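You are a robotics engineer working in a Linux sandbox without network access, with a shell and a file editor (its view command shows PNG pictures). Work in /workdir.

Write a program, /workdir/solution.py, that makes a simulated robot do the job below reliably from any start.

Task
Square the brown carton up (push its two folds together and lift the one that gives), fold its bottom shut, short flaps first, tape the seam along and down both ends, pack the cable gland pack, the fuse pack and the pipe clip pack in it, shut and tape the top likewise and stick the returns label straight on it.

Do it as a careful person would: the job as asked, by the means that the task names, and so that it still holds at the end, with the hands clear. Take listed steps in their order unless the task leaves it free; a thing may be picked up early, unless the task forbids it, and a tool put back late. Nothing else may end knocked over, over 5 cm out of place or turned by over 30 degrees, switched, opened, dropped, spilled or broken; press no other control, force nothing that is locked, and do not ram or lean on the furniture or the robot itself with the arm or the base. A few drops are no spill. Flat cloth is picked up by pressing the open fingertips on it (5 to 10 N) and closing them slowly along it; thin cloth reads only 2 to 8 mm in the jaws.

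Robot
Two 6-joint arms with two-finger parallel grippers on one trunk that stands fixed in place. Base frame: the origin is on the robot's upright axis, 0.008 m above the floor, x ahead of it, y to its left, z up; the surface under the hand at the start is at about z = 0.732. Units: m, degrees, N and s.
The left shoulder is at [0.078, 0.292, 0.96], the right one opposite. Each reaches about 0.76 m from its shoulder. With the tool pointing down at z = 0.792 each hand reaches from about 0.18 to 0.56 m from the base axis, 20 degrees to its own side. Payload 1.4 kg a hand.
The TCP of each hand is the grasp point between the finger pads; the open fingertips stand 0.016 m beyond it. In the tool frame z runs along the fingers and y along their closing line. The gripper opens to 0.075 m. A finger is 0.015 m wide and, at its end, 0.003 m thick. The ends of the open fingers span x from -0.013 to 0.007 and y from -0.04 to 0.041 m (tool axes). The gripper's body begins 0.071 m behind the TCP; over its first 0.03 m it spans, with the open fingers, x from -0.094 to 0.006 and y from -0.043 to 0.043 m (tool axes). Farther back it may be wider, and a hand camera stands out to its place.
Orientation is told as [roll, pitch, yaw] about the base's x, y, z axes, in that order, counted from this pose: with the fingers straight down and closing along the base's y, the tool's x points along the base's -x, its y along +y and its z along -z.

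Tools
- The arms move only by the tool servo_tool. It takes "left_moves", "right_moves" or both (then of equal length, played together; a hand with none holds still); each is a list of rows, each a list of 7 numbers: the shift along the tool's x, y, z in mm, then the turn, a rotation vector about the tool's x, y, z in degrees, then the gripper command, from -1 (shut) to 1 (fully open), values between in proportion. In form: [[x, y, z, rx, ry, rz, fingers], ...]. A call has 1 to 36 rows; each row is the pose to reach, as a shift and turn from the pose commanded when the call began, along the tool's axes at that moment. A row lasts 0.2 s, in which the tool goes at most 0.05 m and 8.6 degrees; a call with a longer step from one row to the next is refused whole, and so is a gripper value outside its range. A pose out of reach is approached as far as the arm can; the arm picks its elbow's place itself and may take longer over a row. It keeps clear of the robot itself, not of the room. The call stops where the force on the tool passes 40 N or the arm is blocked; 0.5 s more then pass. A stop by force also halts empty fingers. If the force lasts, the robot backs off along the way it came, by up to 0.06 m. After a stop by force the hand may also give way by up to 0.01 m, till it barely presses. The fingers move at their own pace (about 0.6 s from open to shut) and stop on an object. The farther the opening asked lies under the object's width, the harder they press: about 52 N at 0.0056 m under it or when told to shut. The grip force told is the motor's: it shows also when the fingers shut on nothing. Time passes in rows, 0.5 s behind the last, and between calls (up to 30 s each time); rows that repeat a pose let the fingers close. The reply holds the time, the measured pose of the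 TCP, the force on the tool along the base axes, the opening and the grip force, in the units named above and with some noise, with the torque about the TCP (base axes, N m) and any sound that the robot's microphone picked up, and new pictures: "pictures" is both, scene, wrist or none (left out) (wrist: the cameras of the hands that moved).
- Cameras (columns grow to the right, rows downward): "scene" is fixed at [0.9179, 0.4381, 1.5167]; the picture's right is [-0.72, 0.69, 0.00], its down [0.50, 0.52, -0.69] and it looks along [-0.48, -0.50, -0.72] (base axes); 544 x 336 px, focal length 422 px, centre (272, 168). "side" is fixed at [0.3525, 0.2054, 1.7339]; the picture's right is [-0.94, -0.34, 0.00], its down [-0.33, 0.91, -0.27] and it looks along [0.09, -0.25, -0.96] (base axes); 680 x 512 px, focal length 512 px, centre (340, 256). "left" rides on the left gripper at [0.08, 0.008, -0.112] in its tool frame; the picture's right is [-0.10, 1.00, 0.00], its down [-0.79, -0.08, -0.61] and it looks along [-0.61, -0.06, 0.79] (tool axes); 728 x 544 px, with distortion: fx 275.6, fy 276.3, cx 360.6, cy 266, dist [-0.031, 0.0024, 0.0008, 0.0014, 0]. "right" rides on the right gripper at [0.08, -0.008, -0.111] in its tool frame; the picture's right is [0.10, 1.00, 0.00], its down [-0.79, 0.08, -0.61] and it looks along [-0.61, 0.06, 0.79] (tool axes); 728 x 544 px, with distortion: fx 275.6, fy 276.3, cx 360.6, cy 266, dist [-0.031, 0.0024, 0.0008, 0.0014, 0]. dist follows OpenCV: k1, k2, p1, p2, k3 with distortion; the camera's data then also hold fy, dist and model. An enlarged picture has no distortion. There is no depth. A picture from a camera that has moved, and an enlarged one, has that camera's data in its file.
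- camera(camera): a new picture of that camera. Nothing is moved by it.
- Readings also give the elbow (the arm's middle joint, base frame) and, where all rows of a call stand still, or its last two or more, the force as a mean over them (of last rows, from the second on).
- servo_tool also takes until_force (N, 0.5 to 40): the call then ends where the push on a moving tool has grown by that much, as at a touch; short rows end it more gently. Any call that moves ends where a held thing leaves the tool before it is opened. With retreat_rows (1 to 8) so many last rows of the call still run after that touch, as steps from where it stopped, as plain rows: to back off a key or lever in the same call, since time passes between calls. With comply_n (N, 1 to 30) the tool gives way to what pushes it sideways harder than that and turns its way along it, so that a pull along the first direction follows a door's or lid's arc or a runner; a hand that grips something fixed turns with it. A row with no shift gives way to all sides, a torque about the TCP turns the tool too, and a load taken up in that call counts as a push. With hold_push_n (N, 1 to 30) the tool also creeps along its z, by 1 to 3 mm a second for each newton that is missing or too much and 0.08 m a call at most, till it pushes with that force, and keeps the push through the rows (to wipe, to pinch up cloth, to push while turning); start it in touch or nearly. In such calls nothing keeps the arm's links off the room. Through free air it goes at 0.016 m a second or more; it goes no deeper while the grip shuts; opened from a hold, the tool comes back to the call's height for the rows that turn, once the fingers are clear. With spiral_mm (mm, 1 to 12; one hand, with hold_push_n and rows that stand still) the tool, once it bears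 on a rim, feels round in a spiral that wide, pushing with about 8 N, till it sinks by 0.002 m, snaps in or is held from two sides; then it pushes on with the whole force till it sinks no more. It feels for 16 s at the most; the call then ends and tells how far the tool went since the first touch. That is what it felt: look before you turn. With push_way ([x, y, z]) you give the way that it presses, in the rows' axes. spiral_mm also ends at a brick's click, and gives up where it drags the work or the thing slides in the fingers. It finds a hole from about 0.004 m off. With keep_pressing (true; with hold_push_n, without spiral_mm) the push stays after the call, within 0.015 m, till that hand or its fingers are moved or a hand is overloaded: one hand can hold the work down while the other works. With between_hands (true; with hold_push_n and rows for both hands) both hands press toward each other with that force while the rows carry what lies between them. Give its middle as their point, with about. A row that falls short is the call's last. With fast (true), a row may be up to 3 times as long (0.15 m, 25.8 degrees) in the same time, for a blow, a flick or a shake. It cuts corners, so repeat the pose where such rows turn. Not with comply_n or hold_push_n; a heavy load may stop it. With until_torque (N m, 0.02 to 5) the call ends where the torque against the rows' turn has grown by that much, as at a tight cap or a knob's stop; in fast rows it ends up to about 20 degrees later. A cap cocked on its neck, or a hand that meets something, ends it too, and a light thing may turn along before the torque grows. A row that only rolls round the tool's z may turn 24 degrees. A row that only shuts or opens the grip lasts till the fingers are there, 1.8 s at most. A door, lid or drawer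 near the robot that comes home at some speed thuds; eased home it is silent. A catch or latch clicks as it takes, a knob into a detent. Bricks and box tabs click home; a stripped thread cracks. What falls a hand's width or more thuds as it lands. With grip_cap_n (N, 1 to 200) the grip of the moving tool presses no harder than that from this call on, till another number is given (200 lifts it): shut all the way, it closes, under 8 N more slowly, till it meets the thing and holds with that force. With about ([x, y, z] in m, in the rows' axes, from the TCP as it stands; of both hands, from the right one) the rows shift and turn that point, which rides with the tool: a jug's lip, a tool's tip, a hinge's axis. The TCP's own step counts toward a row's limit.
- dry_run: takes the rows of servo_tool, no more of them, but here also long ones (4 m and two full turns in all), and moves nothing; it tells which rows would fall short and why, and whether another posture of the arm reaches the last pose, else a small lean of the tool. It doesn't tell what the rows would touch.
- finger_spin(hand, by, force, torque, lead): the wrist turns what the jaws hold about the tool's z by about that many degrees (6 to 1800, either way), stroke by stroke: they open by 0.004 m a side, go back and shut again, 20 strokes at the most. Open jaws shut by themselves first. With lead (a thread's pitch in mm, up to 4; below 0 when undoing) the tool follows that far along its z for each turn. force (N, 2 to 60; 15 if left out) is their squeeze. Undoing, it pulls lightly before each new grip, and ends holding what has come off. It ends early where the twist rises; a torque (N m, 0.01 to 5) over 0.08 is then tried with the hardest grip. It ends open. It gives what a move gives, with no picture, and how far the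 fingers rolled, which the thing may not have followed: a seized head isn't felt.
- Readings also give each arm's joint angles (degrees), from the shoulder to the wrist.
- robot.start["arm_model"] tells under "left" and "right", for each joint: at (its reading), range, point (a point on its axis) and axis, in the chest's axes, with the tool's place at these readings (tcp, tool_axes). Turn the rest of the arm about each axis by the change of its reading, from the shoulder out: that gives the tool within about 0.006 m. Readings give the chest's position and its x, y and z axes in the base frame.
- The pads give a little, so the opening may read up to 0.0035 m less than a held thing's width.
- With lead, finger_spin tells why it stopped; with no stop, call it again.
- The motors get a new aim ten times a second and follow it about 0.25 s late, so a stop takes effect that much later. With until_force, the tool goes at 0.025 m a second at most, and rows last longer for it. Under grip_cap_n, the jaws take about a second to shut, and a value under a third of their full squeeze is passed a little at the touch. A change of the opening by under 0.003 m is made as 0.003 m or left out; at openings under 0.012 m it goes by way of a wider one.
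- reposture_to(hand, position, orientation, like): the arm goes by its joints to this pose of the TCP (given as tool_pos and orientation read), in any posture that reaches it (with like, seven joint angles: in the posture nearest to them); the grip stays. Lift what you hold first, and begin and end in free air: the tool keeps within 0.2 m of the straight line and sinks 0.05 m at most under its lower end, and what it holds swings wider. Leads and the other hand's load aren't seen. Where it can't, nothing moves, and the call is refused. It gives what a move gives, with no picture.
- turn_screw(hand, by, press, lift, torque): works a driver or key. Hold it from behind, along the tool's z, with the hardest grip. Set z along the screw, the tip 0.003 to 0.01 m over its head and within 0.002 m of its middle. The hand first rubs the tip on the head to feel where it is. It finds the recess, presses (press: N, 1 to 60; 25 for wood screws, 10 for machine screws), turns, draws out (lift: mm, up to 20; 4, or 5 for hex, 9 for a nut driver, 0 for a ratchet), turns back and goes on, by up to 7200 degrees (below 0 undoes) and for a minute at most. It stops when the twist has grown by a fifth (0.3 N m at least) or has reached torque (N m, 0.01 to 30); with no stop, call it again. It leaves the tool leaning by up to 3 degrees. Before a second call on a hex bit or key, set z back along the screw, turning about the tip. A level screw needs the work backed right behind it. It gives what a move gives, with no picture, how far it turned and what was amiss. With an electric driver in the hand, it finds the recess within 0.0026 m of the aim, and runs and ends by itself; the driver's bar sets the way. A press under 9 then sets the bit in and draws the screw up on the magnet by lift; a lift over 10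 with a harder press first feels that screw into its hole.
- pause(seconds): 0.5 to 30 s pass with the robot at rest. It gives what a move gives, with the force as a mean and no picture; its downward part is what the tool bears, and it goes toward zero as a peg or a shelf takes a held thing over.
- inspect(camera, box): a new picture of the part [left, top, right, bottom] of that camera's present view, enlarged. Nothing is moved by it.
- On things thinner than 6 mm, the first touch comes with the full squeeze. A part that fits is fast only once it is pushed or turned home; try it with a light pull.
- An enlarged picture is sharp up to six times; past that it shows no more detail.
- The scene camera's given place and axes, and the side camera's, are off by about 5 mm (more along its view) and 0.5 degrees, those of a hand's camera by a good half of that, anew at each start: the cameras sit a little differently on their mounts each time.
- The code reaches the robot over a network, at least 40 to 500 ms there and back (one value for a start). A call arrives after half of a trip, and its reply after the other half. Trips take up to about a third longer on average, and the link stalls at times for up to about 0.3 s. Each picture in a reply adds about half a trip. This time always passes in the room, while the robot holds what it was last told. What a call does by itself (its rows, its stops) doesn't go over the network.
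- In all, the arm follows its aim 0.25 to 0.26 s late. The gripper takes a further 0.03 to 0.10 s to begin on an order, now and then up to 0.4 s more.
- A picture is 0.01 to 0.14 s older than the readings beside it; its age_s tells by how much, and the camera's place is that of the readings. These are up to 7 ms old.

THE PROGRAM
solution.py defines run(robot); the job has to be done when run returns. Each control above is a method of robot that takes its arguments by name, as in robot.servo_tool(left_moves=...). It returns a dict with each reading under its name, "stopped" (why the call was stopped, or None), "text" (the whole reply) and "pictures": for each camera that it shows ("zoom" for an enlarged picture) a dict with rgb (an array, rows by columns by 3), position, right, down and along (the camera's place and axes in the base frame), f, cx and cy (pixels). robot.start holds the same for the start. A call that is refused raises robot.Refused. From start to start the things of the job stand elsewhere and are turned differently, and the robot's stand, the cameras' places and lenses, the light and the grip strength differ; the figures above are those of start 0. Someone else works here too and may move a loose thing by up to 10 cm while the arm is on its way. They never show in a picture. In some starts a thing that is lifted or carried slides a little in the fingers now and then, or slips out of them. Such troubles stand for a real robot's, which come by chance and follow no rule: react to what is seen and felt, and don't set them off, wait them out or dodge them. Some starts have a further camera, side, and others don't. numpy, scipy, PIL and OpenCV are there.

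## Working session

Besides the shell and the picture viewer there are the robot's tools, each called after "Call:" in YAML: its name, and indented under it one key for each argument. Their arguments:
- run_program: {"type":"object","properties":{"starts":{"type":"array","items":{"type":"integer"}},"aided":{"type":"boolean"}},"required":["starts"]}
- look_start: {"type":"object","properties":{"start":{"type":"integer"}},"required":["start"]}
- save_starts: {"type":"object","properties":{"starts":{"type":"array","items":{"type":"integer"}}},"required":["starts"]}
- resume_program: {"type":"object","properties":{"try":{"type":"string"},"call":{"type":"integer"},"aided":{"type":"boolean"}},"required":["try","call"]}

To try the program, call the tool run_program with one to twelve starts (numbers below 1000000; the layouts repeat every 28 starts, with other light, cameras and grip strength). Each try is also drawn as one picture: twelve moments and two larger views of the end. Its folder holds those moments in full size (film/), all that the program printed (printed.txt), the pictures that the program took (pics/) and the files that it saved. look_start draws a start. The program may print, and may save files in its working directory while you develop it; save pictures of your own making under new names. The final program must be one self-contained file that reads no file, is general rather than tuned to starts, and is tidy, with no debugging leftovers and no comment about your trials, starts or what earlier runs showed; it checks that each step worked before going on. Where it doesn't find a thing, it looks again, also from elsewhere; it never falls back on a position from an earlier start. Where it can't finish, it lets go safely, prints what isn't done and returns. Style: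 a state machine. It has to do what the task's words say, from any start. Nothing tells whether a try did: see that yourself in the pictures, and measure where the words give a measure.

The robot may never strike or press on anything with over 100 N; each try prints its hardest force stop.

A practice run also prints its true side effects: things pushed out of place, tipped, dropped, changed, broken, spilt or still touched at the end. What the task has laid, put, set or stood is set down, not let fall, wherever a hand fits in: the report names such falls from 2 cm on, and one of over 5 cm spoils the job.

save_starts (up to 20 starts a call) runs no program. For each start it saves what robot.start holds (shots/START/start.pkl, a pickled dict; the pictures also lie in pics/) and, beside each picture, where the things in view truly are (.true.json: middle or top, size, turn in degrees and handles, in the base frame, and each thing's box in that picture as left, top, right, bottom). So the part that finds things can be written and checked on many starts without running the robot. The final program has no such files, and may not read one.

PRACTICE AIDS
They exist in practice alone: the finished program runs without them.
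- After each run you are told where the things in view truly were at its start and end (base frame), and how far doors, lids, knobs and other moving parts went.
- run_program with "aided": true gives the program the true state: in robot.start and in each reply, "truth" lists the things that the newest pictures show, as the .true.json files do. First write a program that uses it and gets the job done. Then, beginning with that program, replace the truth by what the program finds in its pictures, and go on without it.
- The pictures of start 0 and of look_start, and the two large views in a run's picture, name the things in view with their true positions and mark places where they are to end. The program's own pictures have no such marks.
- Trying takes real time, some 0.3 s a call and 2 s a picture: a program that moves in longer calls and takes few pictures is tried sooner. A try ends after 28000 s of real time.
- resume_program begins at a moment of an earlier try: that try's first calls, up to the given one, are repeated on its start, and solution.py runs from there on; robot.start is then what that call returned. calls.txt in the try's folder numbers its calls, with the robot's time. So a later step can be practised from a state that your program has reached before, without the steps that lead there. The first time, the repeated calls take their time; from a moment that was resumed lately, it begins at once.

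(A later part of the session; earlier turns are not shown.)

```bash
cd /workdir && cat step1.py plan.py
```

```text
# ---------------------------------------------------------------- taking things up and putting them down

Holds = namedtuple('Holds', 'taken held cost')


def backed(poses, by=0.06):
    return poses @ pose(-by * Z)


def way_out(arm, by=0.06):
    """A pose back along the fingers, or more upward where the arm's limits are in the way."""
    poses = np.array([shifted(arm.goal, by * unit(up * Z - arm.goal[:3, 2])) for up in (0, 0.5, 1, 2, 4)])
    return poses[np.minimum(arm.leeway(poses), 2).argmax()]


def pack_holds(pack, tilts=range(-60, 61, 10), along=0.0, rolls=(-20, -10, 0, 10, 20)):
    """Ways to take a pack across its width. Taken with the jaws askew, it rights itself between them."""
    ways = [(yaw, tilt, roll) for yaw in (0, 180) for tilt in tilts for roll in rolls]
    tip = max(0.006, pack.size[2] - 0.024) * Z
    held = np.array([at(tip + along * cos(yaw) * X, rot(Z, yaw) @ rot(Y, tilt) @ DOWN)[0] for yaw, tilt, _ in ways])
    taken = np.array([shifted(turned(T, tip, X, roll), max(0, 0.04 * sin(abs(roll)) + 0.003 - tip[2]) * Z)
                      for T, (_, _, roll) in zip(held, ways)])
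    return Holds(taken, held, np.array([(tilt / 50) ** 2 + (roll / 400 / pack.size[2]) ** 2 for _, tilt, roll in ways]))


def plan_carry(arm, thing, holds, spots, around, cost=0.0):
    """How to take a thing and where of the spots to put it: the tool in its frame, taking and holding, and the spot."""
    gap = thing.load.gap
    taking = rate_holds(arm, thing.T @ holds.taken, around, gap, holds.cost)
    good = np.flatnonzero(taking < taking.min() + 2.5)
    putting = rate_holds(arm, (spots[:, None] @ holds.held[good]).reshape(-1, 4, 4), around, gap,
                         np.add.outer(cost + np.zeros(len(spots)), taking[good]).ravel())
    spot, k = divmod(putting.argmin(), len(good))
    return holds.taken[good[k]], holds.held[good[k]], spots[spot]


def plan_aside(arm, packer, room, pack, work, claimed, around):
    """A plan for an arm to put a pack clear of the claimed space, where it is easy to take for packing."""
    spots = places(np.arange(0.2, 0.74, 0.02), np.arange(-0.06, 0.66 if arm is packer else 0.1, 0.02), range(-75, 76, 15), room.z)
    outline = grid((-0.05, -0.04), (0.05, 0.04), 0.02, 0.01).reshape(-1, 3)
    free = np.minimum(spacing(spots, outline, around[1:] + claimed), room.inset(spots[:, :3, 3]) - 0.05)
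    good = free > 0.008
    holds, later = pack_holds(pack, (-40, -50, -60), rolls=[0]), room.around(pack) + [Block(work, (0.23, 0.16, 0.36))] * (arm is packer)
    cost = rate_holds(packer, (spots[good][:, None] @ holds.held[:3]).reshape(-1, 4, 4), later, OPEN,
                      np.add.outer(2 * np.exp(-free[good] / 0.02), [0, 0.4, 2]).ravel()).reshape(-1, 3).min(1)
    best = np.argsort(cost)[:min(120, np.isfinite(cost).sum())]
    spots = np.concatenate([spots[good][best] @ pose(R=rot(Z, turn)) for turn in (0, 180)])
    return plan_carry(arm, pack, pack_holds(pack), spots, around, np.tile(cost[best], 2))


# ---------------------------------------------------------------- squaring the carton and standing it up

LYING, SQUEEZE = pose((-0.02, 0, 0.079), rot(X, 90)), 7


def at_folds(corner, roll=0.0, foot=0.035, off=0.0, slants=(0, 0), gap=0.011):
    """The two tools at the folds of the opening carton, in the frame of the flat one. The carton is opened by
    `corner` and rolled about its lowest hinge, which lies at `foot`. While it is flat the trailing fingers stand
    on the table, which puts the leading ones at the height of the folds."""
    hinge = np.array([foot, 0, BOARD])
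    folds = hinge + LENGTH * (sin(roll) * Z - cos(roll) * X), hinge + WIDTH * (cos(corner - roll) * X + sin(corner - roll) * Z)
    across, notched = unit(folds[1] - folds[0]), ramp(corner, 20, 70)
    left = rot(Z, slants[0] / 3) @ rot(X, slants[0]) @ rot(Y, -np.interp(corner, [30, 70, 140], [20, 35, 48]))
    right = rot(X, slants[1]) @ rot(Y, np.interp(corner, [0, 70, 140], [25, 50, 58]))
    return (at(folds[0] - (0.003 + off) * across, left @ aim(-Z, x=-Y), TIP + [0.005, -0.003, 0])[0],
            at(folds[1] + (0.002 - 0.006 * notched + off) * across, right @ aim(-Z, x=-Y), TIP + [0.005, (0.003 + gap / 2) * (1 - notched), 0])[0])


def overfolded(corner):
    """The roll that keeps the folds level while the carton is folded past square, and where its foot is then."""
    return corner, 0.6 * max(0, corner - 70), np.interp(corner, [70, 140], [0.035, 0.06])


def stand_path(carton, work):
    """The carton on its way to stand at the work place, with its seam level. Hanging by its flap it droops, so
    it is turned a little past upright."""
    B, path = carton.B, []
    turn = wrap(heading(work[:, 0]) - heading(B[:, 0]))
    roll = heading((B[:3, :3].T @ rot(Z, -turn) @ work[:3, 1])[1:])
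    for t, past, lift in ((0, 0, 0), (0.25, 0, 0.015), (0.5, 0, 0.025), (0.8, 0, 0.025), (1, 6, 0.02), (1, 3.5, 0)):
        R = rot(Z, turn * t) @ B[:3, :3] @ rot(X, roll * t - past)
        foot = min(R[2] @ (0, y, z) for y in (-0.079, 0.079) for z in carton.ends())
        path.append(pose((*blend(B, work, t)[:2, 3], work[2, 3] + lift - foot), R))


def plan_stand(arm, path, corner, around):
    """The tool holds the upper long flap along the path. It comes at it a little from above."""
    ways, choices = [], np.array([(slant, dip) for slant in range(-60, 1, 10) for dip in (12, 20)])
    for slant, dip in choices:
        poses = path @ flap_frame(pose(), 1, 0, corner) @ pose((0, 0.075 * cos(corner), 0.057), rot(X, slant) @ aim(-Z, x=Y))
        poses[0] = turned(poses[0], poses[0, :3, 3], path[0, :3, 0], -dip)
        ways.append([shifted(poses[0], 0.05 * path[0, :3, 2]), *poses, backed(poses[-1], 0.07)])
    return Options(arm, ways, [around] * len(ways[0]), 0.05, (choices[:, 0] / 50) ** 2 + (choices[:, 1] - 12) / 6).best()


def overreach(spots):
    """How much farther places are from the left shoulder than suits its hand."""
    return np.linalg.norm(spots[..., :2, 3] - [0.078, 0.292], axis=-1) - 0.585


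def plan_place(room):
    """Where the carton is best stood to be worked on: clear of the table's edge, and within the left hand's reach."""
    spots = places(np.arange(0.38, 0.55, 0.005), np.arange(-0.2, -0.02, 0.005), (-42, -44, -46), room.z)
    off = (spots[:, :2, 3] - [0.435, -0.09]) / [0.03, 0.04]
    cost = dot(off, off) + ((heading(spots[:, :, 0].T) - np.interp(spots[:, 0, 3], [0.45, 0.51], [-46, -42])) / 2) ** 2
    outline = rim(0.228, 0.158, 0.03)
    for thing, wanted in ((room.leaflet, 0.06), (room.label, 0.08)):
        cost += np.exp((wanted - spacing(spots, outline, [thing.block()])) / 0.02)
    cost += np.exp((0.135 - room.inset(spots[:, :3, 3])) / 0.015)
    return spots[(cost + np.exp(overreach(spots) / 0.005)).argmin()]


def rate_squaring(arms, spots, around):
    """For each place of the flat carton, the cost of squaring it there and the slants of the two tools."""
    slants = np.arange(0, 31, 10)
    stages = np.array([[at_folds(*stage, slants=(slant, slant)) for stage in
                        ((2, 0, 0.035, 0.012), (70,), overfolded(135), (85, 0, 0.09, 0.03))] for slant in slants])
    costs = np.array([Options(arm, (spots[:, None, None] @ stages[:, :, k]).reshape(-1, 4, 4, 4), [around[1:]] * 4, 0.015,
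                              np.tile((slants / 22) ** 2, len(spots)), 5000, False).rating.reshape(len(spots), -1)
                      for k, arm in enumerate(arms)])
    return costs.min(2).sum(0), slants[costs.argmin(2)].T


def plan_layout(arms, room, work):
    """The path along which the flat carton is slid to where it can be squared and stood up (one pose if it lies
    there), and the points of the table that all this claims."""
    F, around = room.flat.T, room.around(*room.packs)
    things = [thing.block() for thing in (room.leaflet, room.label, room.gun)]
    outline, overhang = rim(0.374, 0.253, 0.01), [Block(room.label.T, (0.076, 0.114, 1))]
    claim = np.vstack([outline, rim(0.5, 0.08, 0.01)])
    spots = places(work[0, 3] + np.arange(-0.08, 0.07, 0.02), np.arange(-0.24, 0.05, 0.02), range(-110, -59, 10), room.z)
    free = np.minimum(spacing(spots, outline, things), spacing(spots, outline, overhang))
    spots = np.array([F, *spots[(free > 0.02) & (room.inset(spots[:, :3, 3]) > 0.12)]])
    cost = rate_squaring(arms, spots, around)[0] + [2 * (T != F).any() + np.dot(apart(T, F), [5, 0.02]) for T in spots]
    cost += 1.5 * sum(spacing(spots, claim, [pack.block()]) < 0.015 for pack in room.packs)
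    least, best = min(0.012, spacing(F, outline, things) - 0.002), (np.inf,)
    for k in np.argsort(cost):
        if cost[k] >= best[0]:
            break
        stand = stand_path(Carton(spots[k] @ LYING), work)
        slides = [np.array([shifted(blend(F, spots[k], t), -swerve * np.sqrt(4 * t * (1 - t)) * room.edge[:3, 0])
                            for t in np.linspace(0, 1, 7 if k else 1)]) for swerve in (0, 0.03, 0.06)]
        slides = [path for path in slides if spacing(path, outline, things).min() > least]
        with suppress(Setback):
            total = (cost[k] + plan_stand(arms[0], stand, 90, around).cost
                     + np.exp((0.012 - spacing(stand, cuboid((0.25, 0.158, 0.253)), around[1:])) / 0.008).sum())
            if slides and total < best[0]:
                points = [app(T, outline) for T in slides[0]] + [app(spots[k], claim), app(work, grid((-0.2, -0.12), (0.2, 0.12), 0.04, 0.01))]
                best = total, slides[0], np.vstack([p.reshape(-1, 3) for p in points])
    if len(best) == 1:
        raise Setback('there is no room to square the carton')
    return best[1:]


def plan_slide(arms, path, choices, obstacles):
    """Each arm has a choice of points to press on, the best one first."""
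    R, off = gripping(-Z, 61)
    options = [Options(arm, np.concatenate([at([app(T, point) for T in path] + [app(path[0], point + 0.03 * Z)], R) for point in points]),
                       [obstacles] * (len(path) + 1), 0, np.add.outer(range(len(points)), 2 * off).ravel())
               for arm, points in zip(arms, choices)]
    return [plan._replace(poses=plan.poses[:-1]) for plan in (together(*options) if len(arms) == 2 else [options[0].best()])]


def plan_lift(arms, carton, there, pivot, high, around):
    """Two fingertips on the end walls are an axle. It turns the carton just off the table, then goes up, and comes down
    forward so that a hanging edge does not dig in. Returns the axle's path and the arms' plans."""
    first, last = (pose(app(T, pivot), rot(Z, heading(T[:, 0]))) for T in (carton.B, there))
    low, before = first[2, 3] + 0.003, last @ pose(-0.5 * (high - last[2, 3]) * Y)
    path = [first] * 2 + [shifted(T, (z - T[2, 3]) * Z) for T, z in ((first, low), (before, low), (before, high))] + [last] * 2
    swing = [blend(inv(first) @ carton.B @ pose(pivot), inv(last) @ there @ pose(pivot), t) @ inv(pose(pivot)) for t in np.linspace(0, 1, 5)]
    scenes = [around + [block for B in swing[:1 if k < 4 else 5] for block in carton.at(T @ B).blocks()] for k, T in enumerate(path)]
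    options = []
    for arm, contact in zip(arms, (TIP, TIP + 0.008 * X)):
        R, off = gripping(arm.sign * (first + last)[:3, 0], 68)
        poses = at([app(T, -arm.sign * (0.115 + gap) * X) for T, gap in zip(path, (0.025, 0, 0, 0, 0, 0, 0.025))], R, contact)
        free = arm.leeway(arm.pressing(poses[:, 1:-1], arm.sign * SQUEEZE * first[:3, 0])).min(1)
        options.append(Options(arm, poses, scenes, 0, 2 * off + 3 * np.exp(-free.clip(-20) / 3)))
    return path, together(*options)


def in_reach(arm, room, pack):
    holds = pack_holds(pack)
    with suppress(Setback):
        return rate_holds(arm, pack.T @ holds.taken, room.around(pack), OPEN, holds.cost).min() < 5


def rate_holds(arm, poses, around, gap, cost):
    return Options(arm, np.stack([backed(poses), poses], 1), [around] * 2, gap, cost).rating


def plan_draw(room, pack, obstacles):
    """A straight path that brings a pack nearer to the left arm."""
    home = np.array([0.35, 0.3, room.z]) - pack.T[:3, 3]
    paths = np.array([[shifted(pack.T, t * rot(Z, turn) @ unit(home)) for t in np.linspace(0, length, 6)]
                      for turn in range(-60, 61, 10) for length in (0.06, 0.1, 0.14, 0.18)])
    ends = paths[:, -1, :3, 3]
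    free = np.minimum(spacing(paths[:, 1:], rim(*pack.size[:2], 0.01), obstacles).min(1), room.inset(ends) - 0.05)
    return paths[(np.linalg.norm(ends - pack.T[:3, 3] - home, axis=1) + 0.1 * np.exp(-free / 0.01)).argmin()]


# ---------------------------------------------------------------- choosing how to hold the tool

ATTITUDES = np.array([rot(Z, az) @ rot(Y, -lean) @ rot(Z, spin - az) @ DOWN for lean in range(0, 91, 10)
                      for az in np.linspace(0, 360, max(1, round(36 * sin(lean))), endpoint=False)
                      for spin in range(0, 360, 15)])


def at(points, R, contact=TIP):
    """Tool poses, one for each attitude and point, that bring the contact to the points."""
    points = np.reshape(points, (-1, 3))
    T = np.zeros(R.shape[:-2] + (len(points), 4, 4))
    T[..., :3, :3] = R[..., None, :, :]
    T[..., :3, 3] = points - (R @ contact)[..., None, :]
    T[..., 3, 3] = 1
    return T


class Options:
    """Sequences of poses by which an arm could do a step, rated by how well they keep from the arm's
    limits and from the obstacles, which are given for each pose. The fingers' ends may touch things."""

    def __init__(self, arm, poses, obstacles, gaps=0.0, cost=0.0, most=400, touch=True):
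        poses = np.asarray(poses)
        free = arm.leeway(poses).min(1)
        cost = cost + 3 * np.exp(-free.clip(0) / 7)
        order = np.array([k for k in np.argsort(cost) if free[k] > 3], int)
        if len(order) > most:
            order = order[(np.linspace(0, 1, most) ** 2 * (len(order) - most)).astype(int) + np.arange(most)]
        if not len(order):
            raise Setback('the %s arm cannot reach' % arm.name)
        q = ik(arm.sign, poses[order])[0]
        balls = np.stack([arm.balls(q[:, k], g) for k, g in enumerate(np.broadcast_to(gaps, q.shape[1]))], 1)
        rest = np.delete(balls, [0, 1, 10, 11], -2) if touch else balls
        wanted = np.linalg.norm(rest[0, 0, :, :3] - app(poses[order[0], 0], TIP), axis=-1)
        wanted = np.clip(0.3 * wanted, 0.005 if touch else 0.02, 0.03)
        room = np.min([(o.distance(rest[:, k, :, :3]) - rest[:, k, :, 3]) / wanted
                       for k, some in enumerate(obstacles) for o in some + TRUNK], (0, 2))
        fits = room > -0.1
        if not fits.any():
            raise Setback('the %s arm has no room' % arm.name)
        self.poses, self.balls = poses[order][fits], balls[fits]
        self.cost = (cost[order] + 3 * np.exp(-3 * room))[fits]
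        self.rating = np.full(len(poses), np.inf)
        self.rating[order[fits]] = self.cost

    def beside(self, balls):
        """The costs with the other arm's balls, given for each pose, in the way."""
        room = np.min([(Balls(theirs).distance(mine[..., :3]) - mine[..., 3]).min(1)
                       for mine, theirs in zip(np.swapaxes(self.balls, 0, 1), cycle(balls))], 0)
        return self.cost + 4 * np.exp(-room / 0.015), room

    def best(self, balls=None):
        cost, room = (self.cost, np.ones(len(self.cost))) if balls is None else self.beside(balls)
        k = cost.argmin()
        if room[k] < 0.004:
            raise Setback('the arms would be in each other\'s way')
        return Plan(self.poses[k], self.balls[k], cost[k])


Plan = namedtuple('Plan', 'poses balls cost')


def together(a, b):
    """The best plans for two arms that go through their poses side by side."""
    found = []
    for i in {0, a.beside(b.balls[b.cost.argmin()])[0].argmin()}:
        for _ in range(2):
            j = b.beside(a.balls[i])[0].argmin()
            cost = a.beside(b.balls[j])[0]
            i = cost.argmin()
        found.append((cost[i] + b.cost[j], j))
    j = min(found)[1]
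    return a.best(b.balls[j]), Plan(b.poses[j], b.balls[j], b.cost[j])


def leaning(toward, within):
    """The attitudes whose fingers point within an angle of a direction, and a cost for how far they are off it."""
    along = ATTITUDES[:, :, 2] @ unit(toward)
    return ATTITUDES[along > cos(within)], 1 - along[along > cos(within)]


def gripping(toward, within):
    """Those of them in which the fingertips grip a face in that direction. Their edge on the camera's side is slippery."""
    R, off = leaning(toward, within)
    x, _, z = (toward @ R).T
    grips = (x < 0.55 * z) & (x > -0.8 * z)
    return R[grips], off[grips]


# ---------------------------------------------------------------- the carton

LENGTH, WIDTH, FLAP, BOARD, SLOT = 0.22, 0.15, 0.075, 0.004, 0.006
OPENED, SHUT = (0, 0, 0, 0), (90, 90, 90, 90)


def cuboid(size, middle=(0, 0, 0)):
    return np.array([(x, y, z) for x in (-0.5, 0.5) for y in (-0.5, 0.5) for z in (-0.5, 0.5)]) * size + middle


def flap_frame(B, side, angle=0.0, corner=90.0):
    """The frame of an upper flap: origin on its hinge, z toward its edge, x out of its outer face. B is the
    carton's frame, with x along the seam toward the right. Sides count from there: 0 and 2 are the short ones."""
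    if side % 2:
        hinge = pose((0.075 * cos(corner), 0.075 * sin(corner), 0.0505), rot(Z, 90))
    else:
        hinge = pose((0.11, 0, 0.047), rot(Z, corner - 90))
    return B @ np.diag([-1, -1, 1, 1] if side > 1 else [1] * 4) @ hinge @ pose((BOARD / 2, 0, 0), rot(Y, -angle))


def carton_pieces(B, upper=OPENED, lower=OPENED, corner=90.0):
    """The corners of the walls and flaps."""
    pieces = []
    for side in range(4):
        span, height = (LENGTH, 0.101) if side % 2 else (WIDTH, 0.094)
        pieces.append(app(flap_frame(B, side, 0, corner), cuboid((BOARD, span, height), (0, 0, -height / 2))))
        flap = cuboid((BOARD, span - SLOT, FLAP), (0, 0, FLAP / 2))
        pieces.append(app(flap_frame(B, side, upper[side], corner), flap))
        pieces.append(app(flap_frame(B @ np.diag([1, 1, -1, 1]), side, lower[side], corner), flap))
    return pieces


def carton_blocks(B, angles=OPENED):
    """Walls and upper flaps of the standing carton. A flap whose angle is None is left out."""
    blocks = []
    for side, angle in enumerate(angles):
        span = LENGTH if side % 2 else WIDTH
        blocks.append(Block(flap_frame(B, side), (BOARD, span, 0.175), (0, 0, -0.0875)))
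        if angle is not None:
            blocks.append(Block(flap_frame(B, side, angle), (BOARD, span, FLAP), (0, 0, FLAP / 2)))
    return blocks


def rim(length, width, z=0.0):
    """Points all round a rectangle."""
    t = np.linspace(-0.5, 0.5, 9)
    return np.array([p for a in t for b in (-0.5, 0.5) for p in ((a * length, b * width, z), (b * length, a * width, z))])


def spacing(poses, points, obstacles):
    """How far the points of a thing keep from the obstacles at each of its poses."""
    placed = np.swapaxes(poses[..., :3, :3] @ points.T, -1, -2) + poses[..., None, :3, 3]
    return np.min([o.distance(placed).min(-1) for o in obstacles], 0)


def places(xs, ys, yaws, z):
    return np.array([pose((x, y, z), R) for R in [rot(Z, yaw) for yaw in yaws] for x in xs for y in ys])
```

```bash
cd /workdir && cat core.py
```

```text
import re
from collections import Counter, namedtuple
from contextlib import suppress
from copy import copy
from itertools import cycle

import cv2
import numpy as np
from scipy.optimize import least_squares
from scipy.spatial.distance import cdist
from scipy.spatial.transform import Rotation

X, Y, Z = np.eye(3)
DOWN = np.diag([-1.0, 1.0, -1.0])


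class Setback(Exception):
    """A step did not come out as it should."""


# ---------------------------------------------------------------- geometry

def unit(v):
    v = np.asarray(v, float)
    return v / np.linalg.norm(v)


def cross(a, b):
    a, b = np.asarray(a, float), np.asarray(b, float)
    return a[..., [1, 2, 0]] * b[..., [2, 0, 1]] - a[..., [2, 0, 1]] * b[..., [1, 2, 0]]


def sin(deg):
    return np.sin(np.radians(deg))


def cos(deg):
    return np.cos(np.radians(deg))


def wrap(deg, period=360):
    return (deg + period / 2) % period - period / 2


def heading(v):
    return np.degrees(np.arctan2(v[1], v[0]))


def rot(axis, deg):
    x, y, z = unit(axis)
    K = np.array([[0, -z, y], [z, 0, -x], [-y, x, 0]])
    return np.eye(3) + sin(deg) * K + (1 - cos(deg)) * K @ K


def rotvec(R):
    return Rotation.from_matrix(R).as_rotvec(degrees=True)


def rpy(roll, pitch, yaw):
    return rot(Z, yaw) @ rot(Y, pitch) @ rot(X, roll) @ DOWN


def aim(z, x=None, y=None):
    """Axes whose z is given and whose x (or y) lies as near as it can to the one given."""
    z = unit(z)
    x = unit(cross(cross(z, x) if y is None else y, z))
    return np.column_stack([x, cross(z, x), z])


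def pose(p=(0, 0, 0), R=None):
    T = np.eye(4)
    T[:3, 3] = p
    if R is not None:
        T[:3, :3] = R
    return T


def inv(T):
    return pose(-T[:3, :3].T @ T[:3, 3], T[:3, :3].T)


def app(T, p):
    return np.asarray(p, float) @ T[:3, :3].T + T[:3, 3]


def shifted(T, d):
    return pose(T[:3, 3] + d, T[:3, :3])


def turned(T, point, axis, deg):
    R = rot(axis, deg)
    return pose(point - R @ point, R) @ T


def apart(A, B):
    """Distance and angle between two poses."""
    c = (np.trace(A[:3, :3].T @ B[:3, :3]) - 1) / 2
    return np.linalg.norm(A[:3, 3] - B[:3, 3]), np.degrees(np.arccos(np.clip(c, -1, 1)))


def blend(A, B, t):
    w = rotvec(A[:3, :3].T @ B[:3, :3])
    R = A[:3, :3] @ Rotation.from_rotvec(w * t, degrees=True).as_matrix()
    return pose(A[:3, 3] * (1 - t) + B[:3, 3] * t, R)


# ---------------------------------------------------------------- the arms

JOINT_LOW = np.array([-148, -88, 2, -88, 2, -118.0])
JOINT_HIGH = np.array([173, 118, 175, 88, 178, 118.0])
STIFFNESS = np.array([80, 80, 80, 10, 10, 10.0])        # N m per radian
DEAD_BAND = np.array([0.1, 0.6, 0.5, 0.6, 0.4, 0.3])    # degrees by which friction holds a joint back
MOST_TRIM = np.array([2, 2, 2, 7, 7, 7])
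UPPER_ARM, FOREARM, WRIST_LINK, ELBOW_OFFSET = 0.264, 0.2522, 0.074, np.radians(13.76)
WRIST = np.array([-0.0441, 0, -0.1664])                 # in tool axes
TIP = np.array([0, 0, 0.016])
OPEN = 0.075


def dot(a, b):
    return (a * b).sum(-1)


def ik(sign, T):
    """Joint angles of the left (+1) or right (-1) arm for tool poses, and the reach left over."""
    x, z = T[..., :3, 0], T[..., :3, 2]
    W = T[..., :3, 3] + T[..., :3, :3] @ WRIST - [0.06, 0.3 * sign, 0.96]
    az = np.arctan2(W[..., 1], W[..., 0])
    out = np.multiply.outer(np.cos(az), X) + np.multiply.outer(np.sin(az), Y)
    phi = np.arctan2(dot(z, out), z[..., 2]) % (2 * np.pi)
    r = dot(W, out) - 0.02 - WRIST_LINK * np.sin(phi)
    h = W[..., 2] - WRIST_LINK * np.cos(phi)
    span = np.hypot(r, h)
    bend = np.arccos(np.clip((span ** 2 - UPPER_ARM ** 2 - FOREARM ** 2) / (2 * UPPER_ARM * FOREARM), -1, 1))
    q2 = np.arctan2(r, h) - np.arctan2(FOREARM * np.sin(bend), UPPER_ARM + FOREARM * np.cos(bend))
    q3 = bend + ELBOW_OFFSET
    q5 = np.pi / 2 + sign * np.arcsin(np.clip(cross(out, z)[..., 2], -1, 1))
    a5 = -np.cos(phi)[..., None] * out + np.multiply.outer(np.sin(phi), Z)
    q6 = sign * np.arctan2(dot(cross(a5, x), z), -dot(a5, x))
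    return np.degrees(np.stack([-sign * az, q2, q3, phi - q2 - q3, q5, q6], -1)), UPPER_ARM + FOREARM - span


def fk(sign, q):
    """Tool poses for joint angles, with a point on and the direction of each joint's axis."""
    q = np.moveaxis(np.radians(q), -1, 0)[..., None]
    out = np.cos(q[0]) * X - sign * np.sin(q[0]) * Y
    side = cross(Z, out)

    def lean(a):
        return np.sin(a) * out + np.cos(a) * Z

    base = np.array([0.06, 0.3 * sign, 0.96]) + 0 * out
    shoulder = base + 0.02 * out
    elbow = shoulder + UPPER_ARM * lean(q[1])
    cuff = elbow + FOREARM * lean(q[1] + q[2] - ELBOW_OFFSET)
    phi = q[1] + q[2] + q[3]
    wrist = cuff + WRIST_LINK * lean(phi)
    a5 = lean(phi - np.pi / 2)
    z = np.sin(q[4]) * lean(phi) - sign * np.cos(q[4]) * side
    x = sign * np.sin(q[5]) * cross(z, a5) - np.cos(q[5]) * a5
    T = np.zeros(x.shape[:-1] + (4, 4))
    T[..., :3, :] = np.stack([x, cross(z, x), z, wrist - WRIST[0] * x - WRIST[2] * z], -1)
    T[..., 3, 3] = 1
    return (T, np.stack([base, shoulder, elbow, cuff, wrist, wrist], -2),
            np.stack([0 * out - sign * Z, side, side, side, sign * a5, -sign * z], -2))


# Balls (x, y, z, radius; millimetres, tool axes) that enclose one finger and the rest of the hand.
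FINGER_BALLS = np.array([(1, 1, 12, 5), (-3, 2, 0, 8), (-3, 4, -16, 9), (-18, 4, -18, 9), (-6, 10, -34, 12),
                         (-30, 10, -36, 12), (-8, 13, -55, 14), (-33, 13, -55, 14), (-58, 13, -55, 14),
                         (-83, 13, -60, 14)]) / 1000
HAND_BALLS = np.array([(x, y, -75, 18) for x in (-9, -44, -79) for y in (-30, 0, 30)]
                      + [(-44, 0, z, 34) for z in (-105, -135, -165, -190)]
                      + [(x, 0, -122, 10) for x in (0, 20, 40, 60)] + [(87, 0, -122, 17), (-83, 0, -100, 20)]) / 1000


class Block:
    """An oriented box that the arms keep clear of."""

    def __init__(self, T, size, middle=(0, 0, 0)):
        self.T, self.half = T @ pose(middle), np.asarray(size, float) / 2

    def distance(self, points):
        d = np.abs((points - self.T[:3, 3]) @ self.T[:3, :3]) - self.half
        return np.linalg.norm(np.maximum(d, 0), axis=-1) + np.minimum(d.max(-1), 0)


class Balls:
    """Balls (x, y, z, radius) that an arm keeps clear of."""

    def __init__(self, balls):
        self.balls = balls

    def distance(self, points):
        parts = np.array_split(points.reshape(-1, 3), 1 + points.size // 15000)
        return np.concatenate([(cdist(part, self.balls[:, :3]) - self.balls[:, 3]).min(1) for part in parts]).reshape(points.shape[:-1])


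TRUNK = [Block(pose((0.0, 0, 0.78)), (0.33, 0.86, 0.18)), Block(pose((-0.03, 0, 1.3)), (0.08, 0.08, 1.0)),
         Block(pose((0.06, 0.3, 0.9)), (0.13, 0.13, 0.2)), Block(pose((0.06, -0.3, 0.9)), (0.13, 0.13, 0.2))]


class Way:
    """A waypoint: where the tool is to be, the force it is to exert there and its opening."""

    def __init__(self, T, force=(0, 0, 0), gap=None):
        self.T, self.force, self.gap = T, np.asarray(force, float), gap


class Arm:
    """One soft arm. Its joints and its foot lie a little off what is told of them, and commands lead
    the wanted pose by what load and friction take away."""

    def __init__(self, name, reply):
        self.name, self.sign = name, 1 if name == 'left' else -1
        self.offset, self.shift = np.zeros(6), np.zeros(3)
        self.read(reply)
        self.order = self.gap
        self.carry()
        self.halted()

    def read(self, reply):
        self.told = pose(reply[self.name + '_tool_pos'], rpy(*reply[self.name + '_orientation']))
        self.T = self.truly(self.told)
        self.q = ik(self.sign, self.T)[0]
        self.gap = reply[self.name + '_finger_gap']

    def truly(self, told):
        return shifted(fk(self.sign, ik(self.sign, told)[0] + self.offset)[0], self.shift)

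    def as_told(self, T):
        return fk(self.sign, ik(self.sign, shifted(T, -self.shift))[0] - self.offset)[0]

    def calibrate(self, offset, shift):
        goal, self.offset, self.shift = self.as_told(self.goal), offset, shift
        self.T, self.goal = self.truly(self.told), self.truly(goal)
        self.q = ik(self.sign, self.T)[0]

    def leeway(self, T):
        """How far poses are inside the arm's limits, in degrees or millimetres of reach."""
        q, slack = ik(self.sign, T)
        return np.minimum(np.minimum(q - self.offset - JOINT_LOW, JOINT_HIGH + self.offset - q).min(-1), slack * 1000)

    def halted(self):
        self.command, self.goal = self.told, self.T
        self.force, self.lead, self.trim = np.zeros(3), np.zeros(6), np.zeros(6)

    def carry(self, weight=0.0, middle=TIP, contact=TIP, balls=()):
        """Tells the arm what it holds: its weight, middle, working point and shape, in tool axes."""
        self.weight, self.middle, self.contact, self.load = weight, middle, contact, np.reshape(balls, (-1, 4))

    def balls(self, q, gap=None):
        """The balls that enclose the arm and its load at these joint angles."""
        finger = FINGER_BALLS + [0, (self.gap if gap is None else gap) / 2, 0, 0]
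        local = np.vstack([finger, finger * [1, -1, 1, 1], HAND_BALLS, self.load])
        T, joints, axes = fk(self.sign, q)
        hand = np.swapaxes(T[..., :3, :3] @ local[:, :3].T, -1, -2) + T[..., None, :3, 3]
        elbow, cuff, wrist = joints[..., 2, :], joints[..., 3, :], joints[..., 4, :]
        crook = elbow + 0.24 * cross(cuff - elbow, axes[..., 2, :])
        links = [wrist + d * self.sign * axes[..., 4, :] for d in (0.035, 0.065)]
        links += [cuff + t * (crook - cuff) for t in np.linspace(0, 1, 6)] + [elbow]
        middles = np.concatenate([hand, np.stack(links, -2)], -2)
        radii = np.concatenate([local[:, 3], [0.046, 0.046, 0.046, 0.048, 0.052, 0.06, 0.068, 0.068, 0.06]])
        return np.concatenate([middles, np.broadcast_to(radii[:, None], middles.shape[:-1] + (1,))], -1)

    def clearance(self, q, obstacles, gap=None):
        balls = self.balls(q, gap)
        return np.min([(o.distance(balls[..., :3]) - balls[..., 3]).min(-1) for o in obstacles], 0)

    def route(self, T, obstacles, other, gap, margin=0.025):
        """Poses that lead the arm to T past the obstacles and the other arm when joined in joint space, or None.
        The robot itself judges its arms as they are commanded."""
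        obstacles, judged = obstacles + [Balls(other.balls(other.q))], TRUNK + [Balls(other.balls(ik(other.sign, other.command)[0]))]

        def clearance(q):
            return np.minimum(self.clearance(q, obstacles, gap), self.clearance(q - self.offset, judged, gap))

        ends = np.array([ik(self.sign, self.goal)[0], ik(self.sign, T)[0]])
        room = np.minimum(clearance(ends) - 0.003, margin)

        def free(a, b):
            q = np.linspace(a, b, int(np.abs(b - a).max() / 2.5) + 2)
            need = np.minimum((room + 0.0006 * np.abs(q[:, None] - ends).max(-1)).min(1), margin)
            return (clearance(q) >= need).all()

        if free(*ends):
            return [T]
        rng = np.random.default_rng(0)
        trees, weight = ([[ends[0]]], [[ends[1]]]), np.array([1, 1, 0.8, 0.5, 0.4, 0.2])
        for i in range(1500):
            spread = (8 + i / 15) / np.sqrt(weight)
            q = np.clip(rng.normal(ends[0] + rng.random() * (ends[1] - ends[0]), spread), JOINT_LOW + 8, JOINT_HIGH - 8)
            if q[2] < 25 or np.abs(ik(self.sign, fk(self.sign, q)[0])[0] - q).max() > 1 or not free(q, q):
                continue
            joined = []
            for tree in trees:
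                near = sorted(tree, key=lambda path: np.linalg.norm((path[-1] - q) * weight))[:3]
                path = next((path for path in near if free(path[-1], q)), None)
                if path is not None:
                    tree.append(path + [q])
                    joined.append(path)
            if len(joined) == 2:
                path, at, poses = joined[0] + [q] + joined[1][::-1], 0, []
                while at < len(path) - 1:
                    at = next(k for k in range(len(path) - 1, at, -1) if k == at + 1 or free(path[at], path[k]))
                    poses.append(fk(self.sign, path[at])[0])
                return poses
        return None

    def levers(self, q, point):
        """Motion of a point of the tool per radian of each joint."""
        T, points, axes = fk(self.sign, q)
        return cross(axes, (T[..., :3, :] @ [*point, 1])[..., None, :] - points)

    def pressing(self, poses, force):
        """Where the tool is commanded to when its fingertips exert a force in these poses."""
        q = ik(self.sign, poses)[0]
        return fk(self.sign, q + np.degrees(self.levers(q, TIP) @ force / STIFFNESS))[0]

    def step(self, T, force):
        """Moves the goal on to T and returns the command that brings the tool there."""
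        q = ik(self.sign, T)[0]
        change = q - ik(self.sign, self.goal)[0]
        self.lead = np.clip(self.lead + change / 0.4, -1, 1)
        self.trim = self.trim * np.exp(-np.abs(change).max() / 25)
        self.goal, self.force = T, force
        torque = self.levers(q, self.contact) @ force + self.levers(q, self.middle) @ (self.weight * Z)
        return self.as_told(fk(self.sign, q + np.degrees(torque / STIFFNESS) + self.lead * DEAD_BAND + self.trim)[0])

    def error(self):
        """Where the contact point is, less where it is meant to be."""
        return app(self.T, self.contact) - app(self.goal, self.contact)

    def correct(self, blocked=()):
        """Works the remaining error into the next command, except along blocked directions."""
        goal = shifted(self.goal, sum((d * (d @ self.error()) for d in blocked), np.zeros(3)))
        miss = ik(self.sign, goal)[0] - self.q
        off = np.abs(miss) > 0.12
        self.trim = np.clip(self.trim + 0.8 * miss * off, -MOST_TRIM, MOST_TRIM)
        self.lead = np.where(off & (miss * self.lead < 0), 0.5 * np.sign(miss), self.lead)

    def resistance(self, direction):
        """The force that the contact point meets along a direction, reckoned from how far it lags."""
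        levers = self.levers(self.q, self.contact)
        give = levers.T / STIFFNESS @ levers @ direction
        return self.force @ direction - give @ self.error() / (give @ give)

    def push(self):
        """The force that the contact point exerts, reckoned from how far the joints are bent."""
        torque = STIFFNESS * np.radians(ik(self.sign, self.command)[0] - ik(self.sign, self.told)[0])
        torque -= self.levers(self.q, self.middle) @ (self.weight * Z)
        trust = 1 / (STIFFNESS * (DEAD_BAND + 0.1))
        return np.linalg.lstsq(self.levers(self.q, self.contact) * trust[:, None], torque * trust, rcond=None)[0]


class Body:
    """Both arms."""

    def __init__(self, robot):
        self.robot, self.heard, self.trail = robot, '', []
        self.left, self.right = self.arms = Arm('left', robot.start), Arm('right', robot.start)

    def take(self, reply):
        for arm in self.arms:
            arm.read(reply)
        self.heard += ' '.join(re.findall('heard: (.*)', reply['text']))
        return reply

    def move(self, left=None, right=None, speed=0.2, rest=0, by_joints=False, **options):
        """Leads the arms through waypoints together."""
        ways = {}
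        for arm, way in ((self.left, left), (self.right, right)):
            if way is not None:
                ways[arm] = [w if isinstance(w, Way) else Way(w) for w in (way if isinstance(way, list) else [way])]
        rows = []
        for i in range(max(map(len, ways.values()))):
            legs = {arm: (Way(arm.goal, arm.force, arm.order), way[min(i, len(way) - 1)]) for arm, way in ways.items()}
            count = max(self.rows_for(arm, a.T, b.T, speed, by_joints) for arm, (a, b) in legs.items())
            self.trail.append({arm: None if by_joints else Way(arm.goal, gap=arm.order) for arm in ways})
            for t in np.arange(1, count + 1) / count:
                rows.append({})
                for arm, (a, b) in legs.items():
                    if by_joints:
                        T = fk(arm.sign, (1 - t) * ik(arm.sign, a.T)[0] + t * ik(arm.sign, b.T)[0])[0]
                    else:
                        T = blend(a.T, b.T, t)
                    arm.order = a.gap if b.gap is None else b.gap if by_joints else (1 - t) * a.gap + t * b.gap
                    rows[-1][arm] = arm.step(T, (1 - t) * a.force + t * b.force), arm.order
        self.play(rows + rows[-1:] * rest, options)

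    @staticmethod
    def rows_for(arm, A, B, speed, by_joints):
        length, angle = apart(A, B)
        if by_joints:
            angle = max(angle, np.abs(ik(arm.sign, A)[0] - ik(arm.sign, B)[0]).max())
        return max(1, int(np.ceil(max(length / (0.2 * speed), angle / min(8.3, 3 + 25 * speed)))))

    def play(self, rows, options):
        """Sends rows of commands. A stop makes both arms slack, so one that only holds still is told its command
        again. Something that slides out of a hand which carries nothing is no reason to stop."""
        moving, through, self.heard = list(rows[0]), True, ''
        while rows:
            batch, last = [], {arm: arm.command for arm in rows[0]}
            for row in rows:
                parts = max(self.rows_for(arm, last[arm], T, 0.24, False) for arm, (T, _) in row.items())
                batch += [{arm: (blend(last[arm], T, (k + 1) / parts), gap) for arm, (T, gap) in row.items()}
                          for k in range(parts)]
                last = {arm: T for arm, (T, _) in row.items()}
            moves = {}
            for arm in last:
                steps = [(inv(arm.command) @ row[arm][0], row[arm][1]) for row in batch[:36]]
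                moves[arm.name + '_moves'] = [
                    [*(1000 * D[:3, 3]).tolist(), *rotvec(D[:3, :3]).tolist(), min(1.0, float(2 * gap / OPEN - 1))]
                    for D, gap in steps]
                arm.command = batch[:36][-1][arm][0]
            reply = self.take(self.robot.servo_tool(**moves, **options))
            stop, rows = reply['stopped'], batch[36:]
            if stop:
                still = {arm: (arm.command, arm.order) for arm in self.arms if arm not in moving and through}
                for arm in self.arms:
                    arm.command = arm.told
                if 'left the tool' in stop and not any(arm.weight and arm.name + ' hand' in stop for arm in self.arms):
                    rows = [{**still, **row} for row in batch[int(re.search(r'\d+|$', stop).group() or 36):] or batch[-1:]]
                else:
                    rows, through = [still] * bool(still), False
            elif 'would meet' in reply['text']:
                self.relax(moving)
                rows, through = [], False
        if not through:
            for arm in moving:
                arm.halted()
            raise Setback('an arm has met something')

    def clear(self, *arms):
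        """Notes that these arms are in free air."""
        self.trail.append(dict.fromkeys(arms))

    def go(self, arm, way, **options):
        self.move(**{arm.name: way}, **options)

    def other(self, arm):
        return self.right if arm is self.left else self.left

    def travel(self, arm, T, obstacles, gap=None):
        """Takes an arm to T through free air."""
        poses = arm.route(T, obstacles, self.other(arm), max(arm.gap, gap or 0))
        if poses is None:
            raise Setback('no free way for the %s arm' % arm.name)
        self.go(arm, [Way(P, gap=gap) for P in poses], by_joints=True)

    def settle(self, *arms, within=0.002, blocked=(), tries=3):
        """Corrects the arms until their contact points are where they are meant to be. Returns whether they are."""
        for left in range(tries, -1, -1):
            off = [arm for arm in arms if
                   np.linalg.norm(arm.error() - sum((d * (d @ arm.error()) for d in blocked), np.zeros(3))) > within]
            if not off or not left:
                return not off
            for arm in off:
                arm.correct(blocked)
            self.move(**{arm.name: Way(arm.goal, arm.force) for arm in off})

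    def grip(self, arm, gap, cap=200):
        self.go(arm, Way(arm.goal, arm.force, gap), rest=7, grip_cap_n=cap)
        return arm.gap

    def wait(self, seconds):
        self.take(self.robot.pause(seconds=seconds))

    def relax(self, arms):
        """Commands arms to where they are, when it isn't known how much of a command they have taken."""
        for arm in arms:
            angles = Rotation.from_matrix(arm.told[:3, :3] @ DOWN).as_euler('xyz', degrees=True)
            with suppress(self.robot.Refused):
                self.robot.reposture_to(hand=arm.name, position=arm.told[:3, 3].tolist(), orientation=angles.tolist())
```

```bash
cd /workdir && W=170 ./rg 119_66 54 110 "zzzz" c | cut -c1-190
```

```text
~ 54 tape gun True 1 share 0.99 693,-703, 6 659,-708,769, 7.0
= 54 arrange 125s wall 2 @611,-331,746 y-86 t0
~ 56 carton True 2 share 1.00 607,-329, -86 606,-256,742, -86.0
 57 travel l 486,-26,815 e 2,-2,2 F 0,-1,-1 g 75 # wall 2 @611,-331,746 y-86 t0 
 59 travel l 488,-29,804 e 3,-2,4 F 0,-1,-2 g 75 # wall 2 @611,-331,746 y-86 t0 
 60 settle l 483,-25,798 e -2,2,-1 F 0,-1,-2 g 75 # wall 2 @611,-331,746 y-86 t0 
 61 settle l 485,-26,799 e -0,1,-0 F 1,-1,-1 g 75 # wall 2 @611,-331,746 y-86 t0 
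 62 fetch l 495,-43,754 e 3,-1,1 F 1,-1,-2 g 75 # wall 2 @611,-331,746 y-86 t0 
 63 settle l 491,-40,751 e -1,2,-1 F 0,-0,-0 g 75 # wall 2 @611,-331,746 y-86 t0 
 64 grip l 487,-39,751 e -5,3,-1 F 1,-1,-1 g 53 # wall 2 @611,-331,746 y-86 t0 
 65 fetch l 491,-42,773 e -1,1,-2 F 0,-0,1 g 53 # wall 2 @611,-331,746 y-86 t0 
~ 66 hold 3,0,1, 0,0,0, 492,-44,775 495,-47,778, 0
 67 travel l 440,261,783 e -0,1,-3 F 0,-0,1 g 53 # wall 2 @611,-331,746 y-86 t0 
~ 68 hold 0,0,-1, 0,0,0, 440,261,782 442,256,789, 1
 69 put l 440,260,772 e 0,-0,-1 F 0,0,-3 g 53 # wall 2 @611,-331,746 y-86 t0 
 70 put l 439,259,758 e -1,-1,-2 F 0,0,-3 g 53 # wall 2 @611,-331,746 y-86 t0 
 71 release l 436,256,751 e -2,-1,-4 F 0,0,-1 g 53 # wall 2 @611,-331,746 y-86 t0 
 72 grip l 437,256,751 e -2,-1,-4 F 0,0,-1 g 75 # wall 2 @611,-331,746 y-86 t0 
 73 release l 427,239,812 e -1,-0,1 F -0,-0,3 g 75 # wall 2 @611,-331,746 y-86 t0 
~ 76 cable gland pack True 3 share 0.93 436,256, -119 441,255,760, -120.0
 77 travel l 597,18,792 e 1,-1,-1 F 0,0,-1 g 75 # wall 2 
 79 travel l 601,15,779 e 0,2,-1 F -1,-0,-0 g 75 # wall 2 @611,-331,746 y-86 t0 
 80 settle l 600,13,780 e -0,1,0 F -0,-0,-0 g 75 # wall 2 @611,-331,746 y-86 t0 
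!reach 81 left [ 25. 88. 14. 47. 66. -32.]
 81 fetch l 608,-17,742 e -6,0,1 F -1,1,-0 g 75 # wall 2 @611,-331,746 y-86 t0 
!reach 82 left [ 25. 89. 14. 48. 67. -32.]
 82 settle l 609,-15,741 e -5,2,-0 F -2,1,-1 g 75 # wall 2 @611,-331,746 y-86 t0 
!reach 83 left [ 25. 89. 14. 48. 67. -32.]
 83 grip l 606,-15,739 e -8,2,-2 F -0,0,-1 g 53 # wall 2 @611,-331,746 y-86 t0 
!reach 84 left [ 25. 86. 14. 49. 66. -32.]
 84 fetch l 601,-13,750 e -13,4,-13 F -1,1,1 g 53 # wall 2 @611,-331,746 y-86 t0 
~ 85 hold 1,-0,0, 0,0,0, 601,-13,751 606,-17,755, 2
!reach 86 left [ 39. 78. 14. 32. 64. -28.]
 86 travel l 674,284,757 e -6,4,-18 F 24,-2,-17 g 53 # wall 2 @611,-331,746 y-86 t0 
~ 87 hold -2,0,4, 0,0,0, 671,285,760 676,279,763, 10
 88 put l 679,281,746 e -1,1,-16 F 24,-2,-18 g 53 # wall 2 
 89 settle l 690,281,752 e 10,1,-11 F 28,-2,-17 g 53 # wall 2 
 90 settle l 690,281,752 e 10,1,-11 F 28,-2,-17 g 53 # wall 2 
 91 settle l 690,281,752 e 10,1,-11 F 28,-2,-17 g 53 # wall 2 
 92 put l 692,280,749 e 12,-0,-1 F 31,-3,-22 g 53 # wall 2 
 93 release l 695,279,742 e 12,-0,-1 F 30,-3,-22 g 53 # wall 2 
 94 grip l 695,279,742 e 12,-0,-1 F 31,-3,-23 g 75 # wall 2 
!STOP 95 stopped in row 4 left hand: the arm was blocked; the commanded pose is now the measured one
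!SETBACK 96 an arm has met something [arrange:1874, put_aside:1817, carry:1805, put:1776, release:1836, go:439, move:389, play:2503, play:432]
 97 come_away l 692,283,742 e 0,0,0 F -0,0,0 g 75 | r 487,-526,985 e 2,-1,2 F 0,-0,-0 g 0 # wall 2 
 98 travel r 306,-300,1023 e -1,-0,1 F -0,-0,-1 g 0 # wall 2 
 99 retrace l 692,283,742 e 0,-0,-0 F 0,-0,-0 g 75 # wall 2 
!SHORT 100 left row 1 row 1: joint 3 at its end 1 is at the shoulder; short by 0.012 m and 2.0 degrees
 100 retrace l 692,282,741 e 46,-7,-48 F 21,-1,-10 g 75 # wall 2 
!SHORT 101 left row 1 row 1: the arm is stretched; short by 0.012 m and 0.0 degrees
 101 retrace l 694,279,739 e 11,-0,-4 F 24,-2,-20 g 75 # wall 2 
 102 retrace l 689,281,727 e 5,2,-16 F 25,-2,-20 g 49 # wall 2 
 103 retrace l 696,281,739 e 13,1,-4 F 25,-2,-20 g 49 # wall 2 
 104 retrace l 692,280,741 e 9,1,-15 F 21,-2,-15 g 49 # wall 2 
 105 retrace l 692,280,740 e 9,1,-16 F 23,-2,-16 g 49 # wall 2 
 106 retrace l 692,280,740 e 9,1,-16 F 23,-2,-16 g 49 # wall 2 
 107 retrace l 692,280,740 e 9,1,-16 F 23,-2,-16 g 49 # wall 2 
 108 retrace l 682,285,749 e 3,5,-21 F 22,-2,-17 g 49 # wall 2 
!SHORT 109 left w 12 row 12: joint 4 at its end 1 is at the shoulder; short by 0.011 m and 1.0 degrees
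 109 travel l 349,298,1043 e 41,-2,21 F 4,0,-25 g 49 # wall 2 
= 109 arrange 203s wall 2 
```

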